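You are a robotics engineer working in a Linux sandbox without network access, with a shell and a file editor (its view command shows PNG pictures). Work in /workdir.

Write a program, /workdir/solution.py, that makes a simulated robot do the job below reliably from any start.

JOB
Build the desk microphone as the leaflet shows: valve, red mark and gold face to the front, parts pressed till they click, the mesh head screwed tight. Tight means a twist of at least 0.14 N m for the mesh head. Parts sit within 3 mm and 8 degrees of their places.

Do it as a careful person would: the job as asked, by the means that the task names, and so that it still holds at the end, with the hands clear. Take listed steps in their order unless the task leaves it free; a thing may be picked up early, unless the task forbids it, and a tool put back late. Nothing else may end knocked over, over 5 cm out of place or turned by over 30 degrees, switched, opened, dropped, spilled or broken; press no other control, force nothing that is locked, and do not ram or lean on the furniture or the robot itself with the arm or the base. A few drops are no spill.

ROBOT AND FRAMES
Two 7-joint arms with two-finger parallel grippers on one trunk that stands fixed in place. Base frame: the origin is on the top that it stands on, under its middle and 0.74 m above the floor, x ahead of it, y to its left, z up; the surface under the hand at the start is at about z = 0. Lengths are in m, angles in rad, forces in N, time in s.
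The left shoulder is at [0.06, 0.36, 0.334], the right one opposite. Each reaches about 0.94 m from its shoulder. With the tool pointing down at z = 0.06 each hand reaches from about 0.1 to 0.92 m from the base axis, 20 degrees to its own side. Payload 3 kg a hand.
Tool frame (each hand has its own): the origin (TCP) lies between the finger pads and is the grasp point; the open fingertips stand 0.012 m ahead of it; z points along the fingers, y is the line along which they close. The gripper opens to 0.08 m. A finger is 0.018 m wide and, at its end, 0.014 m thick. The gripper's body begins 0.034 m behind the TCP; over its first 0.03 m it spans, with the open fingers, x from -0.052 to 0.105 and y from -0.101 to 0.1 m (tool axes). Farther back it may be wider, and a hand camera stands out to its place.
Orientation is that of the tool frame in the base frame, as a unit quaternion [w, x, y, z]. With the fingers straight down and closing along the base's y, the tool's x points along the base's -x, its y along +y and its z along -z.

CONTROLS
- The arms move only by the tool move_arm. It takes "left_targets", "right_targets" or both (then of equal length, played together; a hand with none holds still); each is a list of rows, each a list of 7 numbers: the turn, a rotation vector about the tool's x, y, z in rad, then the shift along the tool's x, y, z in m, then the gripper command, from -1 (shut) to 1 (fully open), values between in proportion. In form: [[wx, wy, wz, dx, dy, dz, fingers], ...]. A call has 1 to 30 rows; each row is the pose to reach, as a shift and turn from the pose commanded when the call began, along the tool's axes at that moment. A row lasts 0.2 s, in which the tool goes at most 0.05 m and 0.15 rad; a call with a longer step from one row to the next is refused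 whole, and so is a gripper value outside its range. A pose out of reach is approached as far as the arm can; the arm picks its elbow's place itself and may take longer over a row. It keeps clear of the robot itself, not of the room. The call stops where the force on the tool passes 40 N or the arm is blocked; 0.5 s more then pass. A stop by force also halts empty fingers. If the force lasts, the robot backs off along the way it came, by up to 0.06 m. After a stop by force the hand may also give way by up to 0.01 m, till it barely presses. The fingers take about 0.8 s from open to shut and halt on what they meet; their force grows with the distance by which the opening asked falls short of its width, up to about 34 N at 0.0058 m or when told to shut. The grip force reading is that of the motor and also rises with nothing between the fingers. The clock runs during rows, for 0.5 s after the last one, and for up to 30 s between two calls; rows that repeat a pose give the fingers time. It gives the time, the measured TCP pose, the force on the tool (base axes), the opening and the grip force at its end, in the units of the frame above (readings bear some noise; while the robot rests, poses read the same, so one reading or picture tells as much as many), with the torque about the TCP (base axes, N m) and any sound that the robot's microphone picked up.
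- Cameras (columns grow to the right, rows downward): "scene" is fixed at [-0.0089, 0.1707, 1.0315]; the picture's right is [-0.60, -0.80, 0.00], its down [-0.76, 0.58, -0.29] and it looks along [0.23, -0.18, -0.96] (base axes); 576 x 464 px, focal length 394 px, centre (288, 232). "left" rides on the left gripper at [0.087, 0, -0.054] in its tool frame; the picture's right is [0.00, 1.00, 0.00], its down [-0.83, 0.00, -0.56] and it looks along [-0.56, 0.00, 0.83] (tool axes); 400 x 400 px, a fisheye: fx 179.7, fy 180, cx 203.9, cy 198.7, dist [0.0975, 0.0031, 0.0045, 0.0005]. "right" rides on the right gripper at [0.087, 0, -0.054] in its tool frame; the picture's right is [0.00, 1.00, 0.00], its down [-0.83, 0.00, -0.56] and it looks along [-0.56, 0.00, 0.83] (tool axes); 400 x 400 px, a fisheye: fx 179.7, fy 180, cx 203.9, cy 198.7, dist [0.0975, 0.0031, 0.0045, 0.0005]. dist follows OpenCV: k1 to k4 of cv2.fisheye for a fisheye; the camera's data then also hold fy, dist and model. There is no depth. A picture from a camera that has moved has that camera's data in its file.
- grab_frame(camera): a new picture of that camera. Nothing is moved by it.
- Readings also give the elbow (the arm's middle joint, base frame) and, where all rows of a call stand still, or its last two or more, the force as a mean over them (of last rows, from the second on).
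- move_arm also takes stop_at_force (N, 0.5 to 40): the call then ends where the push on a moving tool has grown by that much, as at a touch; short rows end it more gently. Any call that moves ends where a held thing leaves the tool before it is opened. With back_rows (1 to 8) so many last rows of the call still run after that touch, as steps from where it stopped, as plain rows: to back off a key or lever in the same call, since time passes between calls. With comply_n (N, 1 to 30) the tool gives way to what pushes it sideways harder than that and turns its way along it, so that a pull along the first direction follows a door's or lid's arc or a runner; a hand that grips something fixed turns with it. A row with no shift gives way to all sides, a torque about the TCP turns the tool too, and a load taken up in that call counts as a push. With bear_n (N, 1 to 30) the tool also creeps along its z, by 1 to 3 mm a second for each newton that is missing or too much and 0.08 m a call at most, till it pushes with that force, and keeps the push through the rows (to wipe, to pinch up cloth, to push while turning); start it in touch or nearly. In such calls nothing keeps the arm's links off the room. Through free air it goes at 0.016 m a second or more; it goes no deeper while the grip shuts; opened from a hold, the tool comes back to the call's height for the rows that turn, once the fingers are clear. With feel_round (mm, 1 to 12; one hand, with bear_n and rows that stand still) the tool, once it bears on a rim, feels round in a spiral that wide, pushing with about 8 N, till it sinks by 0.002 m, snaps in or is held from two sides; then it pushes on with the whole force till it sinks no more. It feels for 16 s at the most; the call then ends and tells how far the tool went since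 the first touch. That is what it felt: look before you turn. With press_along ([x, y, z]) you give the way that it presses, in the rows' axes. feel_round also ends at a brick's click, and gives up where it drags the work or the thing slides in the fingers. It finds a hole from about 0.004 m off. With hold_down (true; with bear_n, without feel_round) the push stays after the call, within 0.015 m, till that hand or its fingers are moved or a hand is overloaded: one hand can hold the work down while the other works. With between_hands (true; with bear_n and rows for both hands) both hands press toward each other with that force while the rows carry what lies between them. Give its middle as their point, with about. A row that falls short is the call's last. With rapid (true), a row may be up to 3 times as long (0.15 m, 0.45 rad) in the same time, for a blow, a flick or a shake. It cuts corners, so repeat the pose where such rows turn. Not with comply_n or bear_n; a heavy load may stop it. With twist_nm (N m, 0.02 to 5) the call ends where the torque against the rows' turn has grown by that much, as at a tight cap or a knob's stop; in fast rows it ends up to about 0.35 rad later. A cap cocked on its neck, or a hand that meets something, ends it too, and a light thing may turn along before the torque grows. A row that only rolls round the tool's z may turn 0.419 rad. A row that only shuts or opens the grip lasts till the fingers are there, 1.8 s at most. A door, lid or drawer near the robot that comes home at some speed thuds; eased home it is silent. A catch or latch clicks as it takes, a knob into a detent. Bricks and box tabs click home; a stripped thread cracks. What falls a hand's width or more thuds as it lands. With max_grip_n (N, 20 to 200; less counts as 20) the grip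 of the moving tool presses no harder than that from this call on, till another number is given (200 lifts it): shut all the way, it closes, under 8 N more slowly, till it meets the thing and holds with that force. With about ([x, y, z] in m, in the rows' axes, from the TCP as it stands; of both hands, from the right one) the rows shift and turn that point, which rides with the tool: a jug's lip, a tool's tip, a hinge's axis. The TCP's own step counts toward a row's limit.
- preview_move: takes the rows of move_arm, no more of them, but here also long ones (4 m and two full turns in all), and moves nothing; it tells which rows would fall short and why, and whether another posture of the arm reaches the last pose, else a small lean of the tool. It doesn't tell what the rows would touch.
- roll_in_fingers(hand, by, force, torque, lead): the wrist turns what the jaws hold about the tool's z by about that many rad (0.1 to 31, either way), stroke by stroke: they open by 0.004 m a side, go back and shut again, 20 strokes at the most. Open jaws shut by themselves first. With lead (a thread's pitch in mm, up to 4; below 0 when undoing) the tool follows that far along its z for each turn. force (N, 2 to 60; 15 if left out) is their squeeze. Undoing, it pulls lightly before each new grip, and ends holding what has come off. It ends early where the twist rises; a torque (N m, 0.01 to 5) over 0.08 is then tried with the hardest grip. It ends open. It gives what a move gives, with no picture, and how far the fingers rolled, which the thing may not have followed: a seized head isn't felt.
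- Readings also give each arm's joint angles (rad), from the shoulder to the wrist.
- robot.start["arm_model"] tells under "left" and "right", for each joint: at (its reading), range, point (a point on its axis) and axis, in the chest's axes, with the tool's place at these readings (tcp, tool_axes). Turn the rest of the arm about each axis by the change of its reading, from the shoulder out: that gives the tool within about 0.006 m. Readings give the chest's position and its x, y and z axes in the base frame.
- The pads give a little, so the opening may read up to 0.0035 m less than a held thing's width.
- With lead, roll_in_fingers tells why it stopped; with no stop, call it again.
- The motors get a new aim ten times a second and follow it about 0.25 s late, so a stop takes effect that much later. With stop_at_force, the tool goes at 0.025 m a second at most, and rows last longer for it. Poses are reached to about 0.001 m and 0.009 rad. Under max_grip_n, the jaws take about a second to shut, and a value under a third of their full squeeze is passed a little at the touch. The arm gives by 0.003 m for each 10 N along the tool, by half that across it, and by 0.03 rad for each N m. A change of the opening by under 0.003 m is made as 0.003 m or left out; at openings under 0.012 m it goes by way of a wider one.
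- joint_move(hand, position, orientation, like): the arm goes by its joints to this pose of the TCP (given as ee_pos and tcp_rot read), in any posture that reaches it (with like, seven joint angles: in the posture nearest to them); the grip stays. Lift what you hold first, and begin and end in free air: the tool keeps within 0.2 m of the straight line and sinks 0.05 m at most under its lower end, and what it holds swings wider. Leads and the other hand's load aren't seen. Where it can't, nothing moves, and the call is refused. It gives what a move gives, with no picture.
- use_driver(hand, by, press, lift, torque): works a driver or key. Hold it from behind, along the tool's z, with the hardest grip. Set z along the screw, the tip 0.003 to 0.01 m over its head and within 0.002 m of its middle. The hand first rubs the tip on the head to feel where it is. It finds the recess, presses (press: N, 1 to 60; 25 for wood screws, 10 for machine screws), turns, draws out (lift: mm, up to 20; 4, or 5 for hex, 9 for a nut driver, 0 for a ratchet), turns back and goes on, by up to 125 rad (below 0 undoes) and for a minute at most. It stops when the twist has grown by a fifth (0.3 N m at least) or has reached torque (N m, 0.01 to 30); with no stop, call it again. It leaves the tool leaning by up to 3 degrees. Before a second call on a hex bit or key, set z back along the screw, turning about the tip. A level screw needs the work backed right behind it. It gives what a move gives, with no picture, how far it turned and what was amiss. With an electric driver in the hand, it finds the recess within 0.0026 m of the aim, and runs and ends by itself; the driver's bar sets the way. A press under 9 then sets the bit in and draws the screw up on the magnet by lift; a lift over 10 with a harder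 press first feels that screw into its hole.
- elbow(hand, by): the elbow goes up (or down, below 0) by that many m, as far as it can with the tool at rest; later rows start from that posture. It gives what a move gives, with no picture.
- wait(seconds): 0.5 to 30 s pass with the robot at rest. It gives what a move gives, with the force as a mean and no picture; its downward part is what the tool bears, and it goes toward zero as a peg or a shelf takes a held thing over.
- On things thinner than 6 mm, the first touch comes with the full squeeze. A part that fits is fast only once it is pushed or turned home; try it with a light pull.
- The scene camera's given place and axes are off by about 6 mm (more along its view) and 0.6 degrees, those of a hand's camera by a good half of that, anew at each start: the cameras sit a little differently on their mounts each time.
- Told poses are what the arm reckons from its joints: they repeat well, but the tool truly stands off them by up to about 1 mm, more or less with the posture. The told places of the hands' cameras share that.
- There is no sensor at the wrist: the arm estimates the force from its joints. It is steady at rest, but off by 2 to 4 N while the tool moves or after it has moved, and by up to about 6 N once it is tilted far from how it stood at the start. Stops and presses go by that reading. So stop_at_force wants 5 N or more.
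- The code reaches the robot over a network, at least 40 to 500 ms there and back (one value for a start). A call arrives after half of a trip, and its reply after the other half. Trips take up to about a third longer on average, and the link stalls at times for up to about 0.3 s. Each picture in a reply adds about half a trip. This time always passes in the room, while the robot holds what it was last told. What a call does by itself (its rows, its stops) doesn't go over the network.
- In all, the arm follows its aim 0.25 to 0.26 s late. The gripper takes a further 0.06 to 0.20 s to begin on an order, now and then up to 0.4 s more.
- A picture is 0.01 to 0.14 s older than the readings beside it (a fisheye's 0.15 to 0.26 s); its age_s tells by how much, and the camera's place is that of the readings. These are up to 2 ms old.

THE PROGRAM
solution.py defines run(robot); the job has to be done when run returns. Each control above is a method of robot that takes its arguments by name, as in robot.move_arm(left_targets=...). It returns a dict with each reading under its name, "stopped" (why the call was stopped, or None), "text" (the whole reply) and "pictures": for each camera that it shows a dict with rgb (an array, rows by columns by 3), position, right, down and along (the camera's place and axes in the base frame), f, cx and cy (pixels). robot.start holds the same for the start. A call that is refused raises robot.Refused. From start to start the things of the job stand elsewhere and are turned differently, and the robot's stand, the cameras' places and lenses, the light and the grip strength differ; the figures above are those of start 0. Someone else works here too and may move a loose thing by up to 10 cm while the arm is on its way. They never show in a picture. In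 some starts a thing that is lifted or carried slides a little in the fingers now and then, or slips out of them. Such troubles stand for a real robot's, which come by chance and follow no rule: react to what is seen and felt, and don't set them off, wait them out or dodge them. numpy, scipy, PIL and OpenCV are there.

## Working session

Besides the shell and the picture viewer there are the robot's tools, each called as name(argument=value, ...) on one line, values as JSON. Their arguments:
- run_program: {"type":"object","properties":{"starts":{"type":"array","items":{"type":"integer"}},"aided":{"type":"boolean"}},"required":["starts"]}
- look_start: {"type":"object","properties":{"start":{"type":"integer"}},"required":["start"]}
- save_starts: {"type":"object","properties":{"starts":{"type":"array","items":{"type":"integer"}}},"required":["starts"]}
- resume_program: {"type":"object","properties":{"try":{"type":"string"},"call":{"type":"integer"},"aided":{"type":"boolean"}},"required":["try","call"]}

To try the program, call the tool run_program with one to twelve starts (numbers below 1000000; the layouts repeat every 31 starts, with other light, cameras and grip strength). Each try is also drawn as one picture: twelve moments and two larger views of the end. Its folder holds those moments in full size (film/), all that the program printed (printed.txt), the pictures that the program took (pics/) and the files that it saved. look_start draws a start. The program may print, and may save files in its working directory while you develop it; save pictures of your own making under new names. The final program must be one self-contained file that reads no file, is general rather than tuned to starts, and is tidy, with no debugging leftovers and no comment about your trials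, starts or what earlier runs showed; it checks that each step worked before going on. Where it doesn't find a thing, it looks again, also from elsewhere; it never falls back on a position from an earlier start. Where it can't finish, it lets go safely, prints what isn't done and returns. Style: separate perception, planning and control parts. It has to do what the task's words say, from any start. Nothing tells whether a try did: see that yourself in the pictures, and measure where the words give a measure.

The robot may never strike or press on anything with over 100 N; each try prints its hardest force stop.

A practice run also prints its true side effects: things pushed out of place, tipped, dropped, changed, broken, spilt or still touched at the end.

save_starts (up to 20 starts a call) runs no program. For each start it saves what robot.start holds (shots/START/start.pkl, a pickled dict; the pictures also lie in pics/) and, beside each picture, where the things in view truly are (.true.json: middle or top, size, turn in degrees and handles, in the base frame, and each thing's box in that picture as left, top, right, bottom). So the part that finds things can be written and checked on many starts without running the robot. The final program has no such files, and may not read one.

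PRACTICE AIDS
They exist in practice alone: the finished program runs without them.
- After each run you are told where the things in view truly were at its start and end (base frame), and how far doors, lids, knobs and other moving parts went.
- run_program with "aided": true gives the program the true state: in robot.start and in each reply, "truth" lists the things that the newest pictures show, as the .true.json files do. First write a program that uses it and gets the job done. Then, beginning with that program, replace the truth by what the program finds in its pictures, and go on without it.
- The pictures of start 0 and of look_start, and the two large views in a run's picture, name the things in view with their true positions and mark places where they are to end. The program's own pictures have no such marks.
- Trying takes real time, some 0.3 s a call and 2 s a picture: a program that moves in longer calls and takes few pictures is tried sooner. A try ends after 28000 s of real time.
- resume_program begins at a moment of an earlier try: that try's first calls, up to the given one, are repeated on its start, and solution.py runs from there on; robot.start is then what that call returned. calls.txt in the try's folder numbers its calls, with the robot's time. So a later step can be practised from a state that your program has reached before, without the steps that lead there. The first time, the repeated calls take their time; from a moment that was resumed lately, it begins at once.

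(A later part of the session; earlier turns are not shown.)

```bash
cd /workdir && wc -l src/*.py && cat src/0_head.py src/1_geometry.py src/2_kit.py
```

```text
   26 src/0_head.py
  215 src/1_geometry.py
  123 src/2_kit.py
  258 src/3_perception.py
  364 src/4_planning.py
  122 src/5_control.py
  396 src/6_job.py
 1504 total
"""Builds the desk microphone of the leaflet with a two-armed robot.

The file has six parts:
  geometry    poses and simple solids
  the kit     shape, grip and seat of every part, in the leaflet's order
  perception  finds the parts in pictures and fits their shapes to the edges seen
  planning    arm postures, clearances, grips and routes
  control     the robot's calls, as moves of one hand
  the job     fetch, align, press and check, part by part

Lengths are in metres, except in the tables of solids, which are in millimetres.
A thing's own frame has its origin in the middle of its underside, x to its back and z up.
"""
import copy
import itertools
import math
from dataclasses import dataclass, field
from functools import cached_property

import cv2
import numpy as np
from scipy.spatial.transform import Rotation

MM = 1e-3
UP = np.array([0.0, 0.0, 1.0])
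HANDS = ("left", "right")
# ======================================================================================
# Geometry
# ======================================================================================

def pose(position=(0, 0, 0), turn=(0, 0, 0)):
    """A 4 x 4 pose from a position and a rotation vector."""
    matrix = np.eye(4)
    matrix[:3, :3] = Rotation.from_rotvec(turn).as_matrix()
    matrix[:3, 3] = position
    return matrix


def standing(x, y, yaw=0.0, z=0.0):
    return pose((x, y, z), (0, 0, yaw))


def raised(matrix, height):
    return pose(UP * height) @ matrix


def nudged(matrix, change):
    """The pose shifted by change[:3] and turned about its origin by change[3:], in outer axes."""
    result = pose(turn=change[3:]) @ matrix
    result[:3, 3] = matrix[:3, 3] + change[:3]
    return result


def inverse(matrix):
    return np.linalg.inv(matrix)


def carried(matrix, points):
    return points @ matrix[:3, :3].T + matrix[:3, 3]


def turn_of(matrix):
    return Rotation.from_matrix(matrix[:3, :3]).as_rotvec()


def yaw_of(matrix):
    return math.atan2(matrix[1, 0], matrix[0, 0])


def lean_of(matrix):
    return math.acos(np.clip(matrix[2, 2], -1, 1))


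def upright(matrix, height=0.0):
    """The pose stood straight, turned about the point at that height on its z axis."""
    x, y, _ = carried(matrix, UP * height)
    return standing(x, y, yaw_of(matrix), matrix[2, 3])


def wrapped(angle):
    return (angle + math.pi) % (2 * math.pi) - math.pi


def length(vectors):
    return np.linalg.norm(vectors, axis=-1)


def unit(vectors):
    return vectors / (length(vectors)[..., None] + 1e-12)


def excess_distance(excess):
    """Signed distance from a solid, given how far points lie beyond each pair of its faces."""
    return length(np.maximum(excess, 0)) + np.minimum(excess.max(-1), 0)


def slab_span(start, step, half):
    """The stretch of the lines start + t * step that lies within +-half."""
    step = np.where(np.abs(step) < 1e-12, 1e-12, step)
    ends = (-half - start) / step, (half - start) / step
    return np.minimum(*ends), np.maximum(*ends)


def circle_span(start, step, radius):
    """The stretch of the plane lines start + t * step that lies within a circle."""
    a = (step ** 2).sum(-1) + 1e-18
    middle = -(start * step).sum(-1) / a
    square = middle ** 2 - ((start ** 2).sum(-1) - radius ** 2) / a
    half = np.sqrt(np.maximum(square, 0))
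    return middle - half, middle + half


class Solid:
    def moved(self, change):
        solid = copy.copy(self)
        solid.pose = change @ self.pose
        return solid


class Round(Solid):
    """A cylinder or tube from z0 to z1 along the z of its frame, its top rim rounded by bevel.

    show names the edges that pictures show well: t top rim, b bottom rim, s sides, h upper rim
    of the hole. With o, only those stretches of the rims count that lie on the outline.
    """

    def __init__(self, x, y, z0, z1, radius, hole=0, bevel=0, show="", frame=np.eye(4)):
        self.pose = frame @ pose((x * MM, y * MM, (z0 + z1) / 2 * MM))
        self.half, self.radius, self.hole = (z1 - z0) / 2 * MM, radius * MM, hole * MM
        self.bevel, self.show = bevel * MM, show
        self.extent = np.array([self.radius, self.radius, self.half])

    def distance(self, points):
        points = (points - self.pose[:3, 3]) @ self.pose[:3, :3]
        reach = np.hypot(points[..., 0], points[..., 1]) - self.radius
        return excess_distance(np.stack([reach, np.abs(points[..., 2]) - self.half], -1))

    def hides(self, points, eye, grow):
        start = (points - self.pose[:3, 3]) @ self.pose[:3, :3]
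        step = (eye - points) @ self.pose[:3, :3]
        grow -= 0.3 * self.bevel
        near, far = circle_span(start[:, :2], step[:, :2], self.radius + grow)
        low, high = slab_span(start[:, 2], step[:, 2], max(self.half + grow, 0))
        near, far = np.maximum(np.maximum(near, low), 0), np.minimum(np.minimum(far, high), 1)
        if not self.hole:
            return near < far
        hole_near, hole_far = circle_span(start[:, :2], step[:, :2], self.hole - grow)
        return (near < far) & ((near < hole_near) | (far > hole_far))

    def edges(self, eye, spacing):
        """Points on the edges as seen from eye, and the edges' directions there."""
        eye = (eye - self.pose[:3, 3]) @ self.pose[:3, :3]
        points, directions = [np.zeros((0, 3))], [np.zeros((0, 3))]
        rims = {"t": (1, self.radius, self.bevel), "b": (-1, self.radius, 0), "h": (1, self.hole, 0)}
        for end, radius, bevel in (rims[name] for name in self.show if name in rims):
            angle = np.linspace(0, 2 * math.pi, max(12, int(2 * math.pi * radius / spacing)), endpoint=False)
            radial = np.stack([np.cos(angle), np.sin(angle), 0 * angle], 1)
            core, along = radial * (radius - bevel) + UP * end * (self.half - bevel), np.cross(UP, radial)
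            outward = unit(np.cross(along, eye - core))
            outward *= np.sign((outward * (radial + UP * end)).sum(1))[:, None]
            kept = ((outward * radial).sum(1) > 0) & (outward[:, 2] * end > 0) | ("o" not in self.show)
            points.append((core + outward * bevel)[kept])
            directions.append(along[kept])
        if "s" in self.show and length(eye[:2]) > 1.2 * self.radius:
            heights = (spread(self.half - self.bevel / 2, spacing) - self.bevel / 2)[:, None] * UP
            for side in (1, -1):
                angle = math.atan2(eye[1], eye[0]) + side * math.acos(self.radius / length(eye[:2]))
                points.append(heights + self.radius * np.array([math.cos(angle), math.sin(angle), 0]))
                directions.append(np.tile(UP, (len(heights), 1)))
        return carried(self.pose, np.vstack(points)), np.vstack(directions) @ self.pose[:3, :3].T


class Block(Solid):
    """A box of given depth (x) and width (y) from z0 to z1, its edges rounded by bevel.

    show names the edges that pictures show well: t top, b bottom, s upright ones.
    With o, only those of them count that lie on the box's outline.
    """

    def __init__(self, x, y, z0, z1, depth, width, bevel=0, show="", frame=np.eye(4)):
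        self.pose = frame @ pose((x * MM, y * MM, (z0 + z1) / 2 * MM))
        self.half, self.bevel, self.show = np.array([depth, width, z1 - z0]) / 2 * MM, bevel * MM, show
        self.extent = self.half

    def distance(self, points):
        return excess_distance(np.abs((points - self.pose[:3, 3]) @ self.pose[:3, :3]) - self.half)

    def hides(self, points, eye, grow):
        start = (points - self.pose[:3, 3]) @ self.pose[:3, :3]
        half = np.maximum(self.half + grow - 0.3 * self.bevel, 0)
        near, far = slab_span(start, (eye - points) @ self.pose[:3, :3], half)
        return np.maximum(near.max(1), 0) < np.minimum(far.min(1), 1)

    def edges(self, eye, spacing):
        """Points on the edges as seen from eye, and the edges' directions there."""
        eye = (eye - self.pose[:3, 3]) @ self.pose[:3, :3]
        core = self.half - self.bevel
        points, directions = [np.zeros((0, 3))], [np.zeros((0, 3))]
        for along, (a, b) in enumerate(((1, 2), (0, 2), (0, 1))):
            for side_a, side_b in ((1, 1), (1, -1), (-1, 1), (-1, -1)):
                faces_seen = int(side_a * eye[a] > self.half[a]) + int(side_b * eye[b] > self.half[b])
                name = "s" if along == 2 else "t" if side_b > 0 else "b"
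                if name not in self.show or faces_seen == 0 or ("o" in self.show and faces_seen == 2):
                    continue
                direction = np.eye(3)[along]
                line = spread(core[along], spacing)[:, None] * direction
                line[:, a], line[:, b] = side_a * core[a], side_b * core[b]
                outward = unit(np.cross(direction, eye - line))
                outward *= np.sign(outward[:, a] * side_a + outward[:, b] * side_b)[:, None]
                points.append(line + outward * self.bevel)
                directions.append(np.tile(direction, (len(line), 1)))
        return carried(self.pose, np.vstack(points)), np.vstack(directions) @ self.pose[:3, :3].T


def spread(half, spacing):
    """Evenly spaced places within +-half that keep away from both ends."""
    count = max(1, round(2 * half / spacing))
    return np.linspace(-half, half, count + 2)[1:-1]


@dataclass
class Body:
    """Solids that move together."""
    solids: list
    pose: np.ndarray = field(default_factory=lambda: np.eye(4))

    def distance(self, points):
        points = carried(inverse(self.pose), points)
        return np.min([solid.distance(points) for solid in self.solids], 0)

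    def bounds(self):
        """The lowest and the highest corner of a box around the body, in the outer axes."""
        poses = [self.pose @ solid.pose for solid in self.solids]
        middles = np.array([place[:3, 3] for place in poses])
        halves = np.array([np.abs(place[:3, :3]) @ solid.extent for place, solid in zip(poses, self.solids)])
        return (middles - halves).min(0), (middles + halves).max(0)

    def hides(self, points, eye, grow):
        into = inverse(self.pose)
        points, eye = carried(into, points), carried(into, eye)
        return np.any([solid.hides(points, eye, grow) for solid in self.solids], 0)
# ======================================================================================
# The kit
# ======================================================================================

FACING = pose(turn=(0, math.pi / 2, 0))  # for solids whose axis runs from front to back
ANY_SIDE = tuple(range(0, 360, 15))


@dataclass(frozen=True, eq=False)
class Thing:
    name: str
    solids: list                 # the first one gives its plan
    colour: tuple = ()           # light, warmth and greenness against the bench, each with its spread
    levels: tuple = (0,)         # heights at which that colour fills its plan (mm)
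    keyed: bool = False          # whether its turn about z matters
    yaws: tuple = (0,)           # the turns in which its plan is looked for (degrees)

    def at(self, place):
        return Body(self.solids, place)


@dataclass(frozen=True, eq=False)
class Part(Thing):
    seat: tuple = (0, 0, 0)      # its place when home, in the foot's frame (mm)
    entry: float = 0             # how far above the seat it meets what takes it (mm)
    grip: tuple = (0, 0, 0)      # where the fingers hold it (mm)
    width: float = 0             # its width there (mm)
    headings: tuple = ANY_SIDE   # from where the hand may take it (degrees)
    clicks: bool = True          # whether a latch takes it when it is home
    slot: tuple = ()             # its place in the rack's frame (mm), if it stands there


BENCH_COLOUR = ((0.03, 0.2), (-0.01, 0.06), (0, 0.012))

FOOT = Thing("foot", [
    Block(0, 0, 0, 28, 124.5, 151.7, bevel=4, show="to"), Round(38, 54, 27, 28.2, 16, show="t"),
    Round(38, 54, 28, 35, 6, show="sb"), Round(12, 0, 28, 38, 10.4, show="ts"), Block(12, 0, 38, 50, 10, 10),
    Block(-47, 0, 28, 44, 16, 16, show="t"), Round(-40, 54, 28, 44, 2.5), Round(-40, -54, 28, 44, 2.5)],
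    colour=((-0.38, 0.3), (-0.57, 0.08), (-0.01, 0.015)), levels=(28,), keyed=True, yaws=tuple(range(-90, 90, 6)))
LEAFLET = Thing("leaflet", [
    Block(-82, 0, -1, 0, 29, 420), Block(70, 0, 0, 265, 50, 420),
    Block(1, 0, 0, 300, 2, 420, show="tbso", frame=pose((-96.5 * MM, 0, 0), (0, math.radians(28), 0)))],
    colour=((0.25, 0.25), (-0.32, 0.06), (-0.02, 0.015)), keyed=True, yaws=tuple(range(-45, 46, 3)))
RACK = Thing("rack", [Block(0, 0, 0, 20, 48, 260, bevel=1, show="to")], keyed=True)

RING = Part(
    "damper ring", [Round(0, 0, 0, 9.7, 25.1, hole=11.6, show="tbsh")],
    colour=((-0.1, 0.35), (0.74, 0.25), (0.02, 0.04)), levels=(9,),
    seat=(12, 0, 28), entry=22, grip=(0, 0, 14), width=50, clicks=False)
CAN = Part(
    "transformer can", [Round(0, 0, 0, 31, 15), Round(0, 0, 31, 32, 14.1, show="t"), Round(0, 0, 12, 24, 15.15, show="tbs")],
    colour=((-0.1, 0.55), (-0.36, 0.12), (-0.025, 0.03)), levels=(31,),
    seat=(38, 54, 28.5), entry=8, grip=(0, 0, 24), width=30)
FRAME = Part(
    "frame", [Round(0, 0, 0, 18.5, 26.9, show="tbso"), Round(0, 0, 18, 22.7, 24.3, show="to"),
              Round(-12, 0, 22, 29.4, 9.9, hole=4.8, show="th"),
              Block(6, 19.5, 24, 82, 8, 5.5, show="so"), Block(6, -19.5, 24, 82, 8, 5.5, show="so")],
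    colour=((-0.1, 0.45), (-0.25, 0.1), (0.005, 0.02)), levels=(22,), keyed=True,
    seat=(12, 0, 38), entry=12, grip=(6, 0, 68), width=45, headings=(0, 180))
BOARD = Part(
    "green board", [Block(0, 0, 0, 56.3, 1.6, 39.7, show="tso"), Block(3.5, 0, 15, 35, 5.5, 27)],
    colour=((-0.85, 0.35), (-0.2, 0.3), (0.5, 0.17)), levels=(40,), keyed=True,
    seat=(18, 0, 61), entry=60, grip=(0, 0, 50), width=1.6, headings=(90, 270), clicks=False, slot=(0, 95, 8))
VALVE = Part(
    "glass valve", [Round(0, 0, 14, 44, 9.5, bevel=8, show="tso"), Round(0, 0, 7.7, 14.4, 9.5, show="tbs"),
                    Round(0, 0, 0, 8, 4.5)],
    colour=((-0.25, 0.35), (-0.23, 0.12), (-0.02, 0.015)), levels=(30,),
    seat=(0, 0, 61), entry=7, grip=(0, 0, 36), width=19, slot=(0, 30, 15))
SLEEVE = Part(
    "body sleeve", [Round(0, 0, 0, 69.9, 27.15, hole=25.05, show="tbsh")],
    colour=((-0.2, 0.3), (-0.08, 0.07), (0.025, 0.015)), levels=(5, 65),
    seat=(12, 0, 56), entry=64, grip=(0, 0, 58), width=54, clicks=False)
PLATE = Part(
    "head plate", [Round(0, 0, 6.4, 16.5, 26.7, show="tbso"), Round(0, 0, 0, 6, 24.5), Round(0, 0, 15, 21.2, 23.5, show="t"),
                   Block(0, 0, 20, 21.3, 4, 9, show="t"), Block(-17.5, 0, 20, 21.3, 9, 6.5, show="t")],
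    colour=((-0.85, 0.35), (-0.41, 0.09), (-0.05, 0.025)), levels=(17,), keyed=True,
    seat=(12, 0, 120), entry=6, grip=(0, 0, 19), width=54)
CAPSULE = Part(
    "gold capsule", [Round(-33.6, 0, -6.1, 5.9, 15.9, show="tbs", frame=FACING),
                     Round(-33.6, 0, -6.15, -6.1, 12.1, show="b", frame=FACING),
                     Block(0, 0, 8, 18, 9.4, 15.4, show="so"), Block(0, 0, 0, 8, 3.6, 8.6)],
    colour=((-0.2, 0.45), (0.4, 0.3), (0.14, 0.08)), levels=(34,), keyed=True,
    seat=(12, 0, 133), entry=8, grip=(0, 0, 38), width=12, headings=(90, 270), slot=(0, -25, 12))
HEAD = Part(
    "mesh head", [Round(0, 0, 9, 62.5, 26.2, bevel=11, show="tso"), Round(0, 0, 0, 8.6, 27.1, show="tbs")],
    colour=((-0.3, 0.45), (-0.3, 0.15), (-0.035, 0.015)), levels=(15, 52),
    seat=(12, 0, 139.5), entry=44, grip=(0, 0, 45), width=54, clicks=False)
KNOBS = [Part(
    f"{label} knob", [Round(0, 0, 0, 16.6, 11.1, bevel=1.3, show="tbso"), Round(0, 0, 16, 17, 7.8, show="t")],
    colour=((0.15, 0.35), (0, 0.25), (0.07, 0.06)), levels=(16,),
    seat=(-40, side, 30), entry=14, grip=(0, 0, 16), width=22) for label, side in (("gain", 54), ("phones", -54))]
SCREEN = Part(
    "pop screen", [Round(-137.8, 0, -2.8, 2.8, 34.7, show="tbso", frame=FACING), Block(0, 0, 76.5, 103, 10.5, 12.5, show="sbo"),
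                   Block(0, 0, 15, 17.5, 12, 12.5, show="t"), Block(0, 0, 0, 76, 3.6, 3.8, show="so")],
    colour=((-1.25, 0.35), (-0.33, 0.12), (-0.04, 0.025)), levels=(138,), keyed=True,
    seat=(-47, 0, 29), entry=15, grip=(0, 0, 160), width=5.5, headings=(90, 270), slot=(0, -100, 5))

STEPS = [RING, CAN, FRAME, BOARD, VALVE, SLEEVE, PLATE, CAPSULE, HEAD, *KNOBS, SCREEN]
RED_MARK = np.array([-17.5, 0, 21]) * MM  # on the plate

# The walls and the other jobs on the bench, in the frame of the rack, which is screwed down.
ROOM = [Block(85, -455, 0, 1500, 1500, 200), Block(515, 305, 0, 1500, 200, 2000), Round(-60, 748, 0, 70, 68),
        Block(-15, 955, 0, 200, 400, 200), Block(285, 925, 0, 270, 300, 300)]

MAST = Body([Round(0, 0, 0, 85, 45), Round(-15, 0, 0, 1100, 22, frame=pose(turn=(0, -0.1, 0)))])
MAST_BRACKET = Body([Block(-15, 0, 87, 105, 170, 54)])
ARM_BASES = Body([solid for side in (360, -360)
                  for solid in (Round(60, side, 0, 333, 70), Block(15, side, 0, 60, 190, 180))])
CAMERA = pose((0.087, 0, -0.054)) @ pose(turn=(0, -math.radians(34), 0)) @ pose(turn=(0, 0, math.pi / 2))


def gripper_solids(gap):
    side = gap / 2 / MM
    return [Block(0, 0, -100, -34, 44, 204)] + [
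        Block(0, sign * (side + out), z0, z1, depth, width) for sign in (1, -1)
        for out, z0, z1, depth, width in ((7, -8, 12, 18, 14), (15, -34, -6, 21, 24))]


def finger_pads(gap):
    """The dark pads as the hand's camera shows them; their rounded inner faces give no edges."""
    side = gap / 2 / MM
    return [solid for sign in (1, -1) for solid in (
        Block(0, sign * (side + 4.31), -4.53, 9.18, 18.8, 8.62, show="tbso"), Block(0, sign * side, -7, 13, 22, 1))]
```

```bash
cd /workdir && cat src/3_perception.py
```

```text
# ======================================================================================
# Perception
# ======================================================================================

GRID_STEP = 3 * MM
BENCH_GRID = np.dstack(np.meshgrid(np.arange(0, 0.72, GRID_STEP), np.arange(-0.62, 0.46, GRID_STEP), [0], indexing="ij"))


class View:
    """A picture and its camera. mount takes the camera's told pose to its true one."""

    def __init__(self, picture, mount=np.eye(4), blockers=()):
        axes = np.column_stack([picture["right"], picture["down"], picture["along"]])
        self.told = pose(picture["position"], Rotation.from_matrix(axes).as_rotvec())
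        self.picture, self.pose, self.blockers = picture, self.told @ mount, list(blockers)
        self.focal = np.array([picture["f"], picture.get("fy", picture["f"])])
        self.centre = np.array([picture["cx"], picture["cy"]])
        self.lens = np.array(picture["dist"]) if picture.get("model") == "fisheye" else None
        self.rgb = np.asarray(picture["rgb"], np.float32) / 255
        self.tones = cv2.GaussianBlur(np.sqrt(self.rgb + 0.01) * 255, (0, 0), 0.7)

    @property
    def eye(self):
        return self.pose[:3, 3]

    def behind(self, bodies):
        """The same view with more bodies in the way."""
        view = copy.copy(self)
        view.blockers = self.blockers + list(bodies)
        return view

    @cached_property
    def colours(self):
        """Light, warmth and greenness of each pixel, less those of the bench."""
        red, green, blue = cv2.split(np.log(cv2.GaussianBlur(self.rgb, (0, 0), 0.8) + 0.03))
        colours = cv2.merge([(red + green + blue) / 3, red - blue, green - (red + blue) / 2])
        pixels = self.project(BENCH_GRID[40:150:4, 80:320:4].reshape(-1, 3))
        bench = sample(colours, pixels[self.covers(pixels)][None])[0]
        return colours - np.median(bench[bench[:, 1] >= np.median(bench[:, 1])], 0)

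    @cached_property
    def bench_weights(self):
        """How much the view counts at each point of the bench's grid."""
        coarse = BENCH_GRID[2::4, 2::4] + UP * 0.03
        seen = self.sees(coarse.reshape(-1, 3)).reshape(coarse.shape[:2])
        return cv2.resize(seen / length(coarse - self.eye) ** 2, BENCH_GRID.shape[1::-1])

    def likeness(self, colour):
        """For each pixel, the chance that it shows this colour rather than the bench or anything else."""
        def density(colour):
            mean, spread = np.array(colour, np.float32).T
            return np.exp(-0.5 * (((self.colours - mean) / spread) ** 2).sum(-1)) / spread.prod()
        own = density(colour)
        return own / (own + density(BENCH_COLOUR) + 10)

    def project(self, points, camera=None):
        camera = self.pose if camera is None else camera
        local = (points - camera[:3, 3]) @ camera[:3, :3]
        if self.lens is None:
            return self.centre + self.focal * local[..., :2] / np.maximum(local[..., 2:], 1e-6)
        radius = length(local[..., :2]) + 1e-12
        angle = np.arctan2(radius, local[..., 2])
        bent = angle * (1 + np.polyval([*self.lens[::-1], 0], angle ** 2))
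        return self.centre + self.focal * local[..., :2] * (bent / radius)[..., None]

    def covers(self, pixels):
        size = np.array(self.rgb.shape[1::-1])
        inside = ((pixels > 3) & (pixels < size - 4)).all(-1)
        return inside if self.lens is None else inside & (length(pixels - self.centre) < 205)

    def sees(self, points, own=()):
        """Which points are in the picture, clear of the blockers and not behind the bodies they lie on."""
        seen = self.covers(self.project(points))
        for body, grow in [(body, 1.5 * MM) for body in self.blockers] + [(body, -0.15 * MM) for body in own]:
            seen &= ~body.hides(points, self.eye, grow)
        return seen

    def outline(self, body, spacing=4):
        """The body's visible edges, a point every few pixels: points and directions in its own frame."""
        eye = carried(inverse(body.pose), self.eye)
        edges = [solid.edges(eye, spacing * length(eye - solid.pose[:3, 3]) / self.focal[0])
                 for solid in body.solids if solid.show]
        points, directions = (np.vstack(column) for column in zip(*edges))
        seen = self.sees(carried(body.pose, points), [body])
        return points[seen], directions[seen]

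    def normals(self, points, directions):
        along = unit(self.project(points + 0.1 * MM * directions) - self.project(points))
        return np.stack([-along[..., 1], along[..., 0]], -1)

    def nearest_edges(self, pixels, normals, reach):
        """The strongest edge within reach of each pixel along its normal, and a weight for it."""
        steps = np.arange(-reach - 1, reach + 1.01, 0.25)
        lines = pixels[:, None] + normals[:, None] * steps[:, None]
        aside = normals[:, None, ::-1] * (1, -1)
        tones = sum(sample(self.tones, lines + k * aside, cv2.INTER_CUBIC) for k in (-1, 0, 1)) / 3
        slope, steps = length(tones[:, 4:] - tones[:, :-4]), steps[3:-3]
        before, here, after = slope[:, :-2], slope[:, 1:-1], slope[:, 2:]
        merit = np.where((here >= before) & (here > after), here * np.exp(-(steps / reach) ** 2), 0)
        best = np.arange(len(pixels)), merit.argmax(1)
        curvature = np.minimum(before[best] - 2 * here[best] + after[best], -1e-6)
        offset = steps[best[1]] + np.clip(0.125 * (before[best] - after[best]) / curvature, -0.25, 0.25)
        return pixels + normals * offset[:, None], np.clip((here[best] - 3) / 9, 0, 1) * (merit[best] > 0)


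def sample(image, pixels, method=cv2.INTER_LINEAR):
    """The image's values at a two-dimensional array of pixels."""
    return cv2.remap(image, pixels.astype(np.float32), None, method, borderMode=cv2.BORDER_REPLICATE)


@dataclass
class Fit:
    pose: np.ndarray
    mount: np.ndarray   # further correction of the camera's pose
    support: float      # share of the visible edge points that the pictures bear out
    count: int          # number of visible edge points


def freedom(x=0.0, y=0.0, z=0.0, roll=0.0, pitch=0.0, yaw=0.0, axes=np.eye(4)):
    """How far a pose may well be off: one row for each way in which it may shift or turn."""
    rows = np.diag([x, y, z, roll, pitch, yaw]) @ np.kron(np.eye(2), axes[:3, :3].T)
    return rows[rows.any(1)]


def fit(views, body, free, mount_free=freedom(), reaches=(4, 3, 2, 1.5, 1.5), marks=()):
    """Moves a body, and the camera on its mount, until the body's edges meet those in the views.

    marks are further pairs of a view and a body in it whose place is known.
    """
    amounts = np.zeros(len(free) + len(mount_free))

    def arranged(amounts):
        mount = amounts[len(free):] @ mount_free
        return nudged(body.pose, amounts[:len(free)] @ free), pose(mount[:3], mount[3:])

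    def misfit(amounts):
        place, mount = arranged(amounts)
        return np.concatenate([
            ((view.project(carried(place if shape is body else shape.pose, points), view.pose @ mount) - found)
             * normals).sum(1) for view, shape, points, found, normals, _ in matches])

    for reach in reaches:
        (place, mount), matches = arranged(amounts), []
        for view, shape in [(view, body) for view in views] + list(marks):
            seen_as = view.pose @ inverse(view.pose @ mount) @ (place if shape is body else shape.pose)
            points, directions = view.outline(Body(shape.solids, seen_as))
            if len(points):
                outer = carried(seen_as, points)
                normals = view.normals(outer, directions @ seen_as[:3, :3].T)
                found, weights = view.nearest_edges(view.project(outer), normals, reach)
                matches.append((view, shape, points, found, normals, weights))
        if not matches:
            return Fit(body.pose, np.eye(4), 0.0, 0)
        errors, weights = misfit(amounts), np.concatenate([match[-1] for match in matches])
        slopes = np.column_stack([(misfit(amounts + step) - errors) / 0.01 for step in 0.01 * np.eye(len(amounts))])
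        change = np.zeros_like(amounts)
        for _ in range(8):
            trust = weights / (1 + ((errors + slopes @ change) / (0.3 * reach)) ** 2)
            change = -np.linalg.solve(slopes.T @ (slopes * trust[:, None]) + np.eye(len(amounts)),
                                      slopes.T @ (trust * errors) + amounts)
        amounts = amounts + change
    borne_out = (np.abs(misfit(amounts)) < 0.9) * np.minimum(2 * weights, 1)
    return Fit(*arranged(amounts), float(borne_out.sum() / (len(weights) + 5)), len(weights))


def colour_map(views, thing):
    """Over the bench's grid, how much the views show of a thing's colour at its levels."""
    total, weights = np.zeros(BENCH_GRID.shape[:2]), np.ones(BENCH_GRID.shape[:2])
    for view in views:
        likeness = view.likeness(thing.colour)
        for level in thing.levels:
            total += view.bench_weights * sample(likeness, view.project(BENCH_GRID + UP * level * MM))
            weights += view.bench_weights
    return total / weights


def plan_filter(thing, yaw):
    """A filter for colour maps: the mean over the thing's plan less that over a band around it."""
    plan = thing.solids[0]
    count = int((length(plan.extent) + length(plan.pose[:2, 3])) / GRID_STEP) + 5
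    steps = np.arange(-count, count + 1) * GRID_STEP
    points = np.dstack(np.meshgrid(steps, steps, [plan.pose[2, 3]], indexing="ij"))
    distance = Body([plan], standing(0, 0, yaw)).distance(points)
    inside, band = distance < 1 * MM, (distance > 3 * MM) & (distance < 12 * MM)
    return inside / inside.sum() - band / band.sum()


def colour_peaks(views, thing, others, count):
    """The likeliest places of a standing thing by its colour, clear of the other bodies: (score, pose)."""
    picture, yaws = colour_map(views, thing), np.radians(thing.yaws)
    scores = np.array([cv2.filter2D(picture, -1, plan_filter(thing, yaw)) for yaw in yaws])
    best = scores.max(0)
    rows, columns = np.nonzero((best == cv2.dilate(best, np.ones((7, 7)))) & (best > 0.05))
    peaks = sorted(((best[i, j], standing(*BENCH_GRID[i, j, :2], yaws[scores[:, i, j].argmax()]))
                    for i, j in zip(rows, columns)), key=lambda peak: -peak[0])
    room = 0.5 * thing.solids[0].extent[:2].min()
    return [(score, place) for score, place in peaks[:40]
            if all(body.distance(place[:3, 3] + UP * 8 * MM) > room for body in others)][:count]


def nearest_views(views, body, count=4):
    middle = np.mean(body.bounds(), 0)
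    seeing = [view for view in views if view.sees(middle[None])[0]] or views
    return sorted(seeing, key=lambda view: length(view.eye - middle))[:count]


def best_turn(views, thing, place):
    """The pose turned about its upright axis the way that suits the pictures best."""
    if thing is PLATE:
        turns = [place @ standing(0, 0, yaw) for yaw in np.radians(np.arange(0, 360, 3))]
        marks = np.array([carried(turn, RED_MARK) for turn in turns])
        redness = sum(view.sees(marks) * (sample(view.colours, view.project(marks)[None])[0] @ (0, 1, -2))
                      for view in views)
        return turns[np.convolve(np.tile(redness, 3), np.ones(7), "same")[120:240].argmax()]
    fits = [fit(views, thing.at(place @ standing(0, 0, yaw)), freedom(2 * MM, 2 * MM, yaw=0.1), reaches=(3, 2))
            for yaw in np.radians(np.arange(0, 360, {FOOT: 180, FRAME: 10}.get(thing, 360)))]
    return max(fits, key=lambda found: found.support).pose


def settled(views, thing, place):
    """The fit of a thing that stands roughly at a place, turned any way."""
    views, free = nearest_views(views, thing.at(place)), freedom(5 * MM, 5 * MM, yaw=0.05 * thing.keyed)
    place = fit(views, Body(thing.solids[:2] if thing is FRAME else thing.solids, place), free, reaches=(8, 6, 4, 3)).pose
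    return fit(views, thing.at(best_turn(views, thing, place)), free, reaches=(3, 2, 1.5))


def colour_share(view, thing, place):
    """How much of the thing's plan at that place shows its colour."""
    steps = np.linspace(-0.65, 0.65, 7)
    plan = thing.solids[0]
    points = np.stack(np.meshgrid(steps, steps, [0]), -1).reshape(-1, 3) * plan.extent
    points = carried(place @ plan.pose, points)
    points[:, 2] = place[2, 3] + thing.levels[-1] * MM
    return float(sample(view.likeness(thing.colour), view.project(points)[None]).mean())


def in_slot(part, rack):
    return rack @ pose(np.array(part.slot) * MM)


def search_rack(views, others):
    """Finds the rack by the green board in it. Returns the best fit of the two with the screen, or None."""
    solids = list(RACK.solids)
    for part in (BOARD, CAPSULE, SCREEN):
        solids += [solid.moved(in_slot(part, np.eye(4))) for solid in part.solids]
    places = [standing(*(place[:2, 3] - np.array(BOARD.slot[:2]) * MM))
              for _, place in colour_peaks(views, BOARD, others, 4)]
    fits = [fit(views, Body(solids, place), freedom(8 * MM, 8 * MM, yaw=0.003), reaches=(8, 6, 4, 3, 2))
            for place in places]
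    return max(fits, key=lambda found: found.support, default=None)


def search(views, thing, others):
    """Looks for a thing standing anywhere on the bench. Returns the best fit, or None."""
    peaks = colour_peaks(views, thing, others, 5)
    fits = [(settled(views, thing, place), score) for score, place in peaks if score > 0.45 * peaks[0][0]]
    for found, score in fits: found.colour = score  #DEV
    return max(fits, key=lambda pair: pair[0].support + 0.5 * pair[1])[0] if fits else None
```

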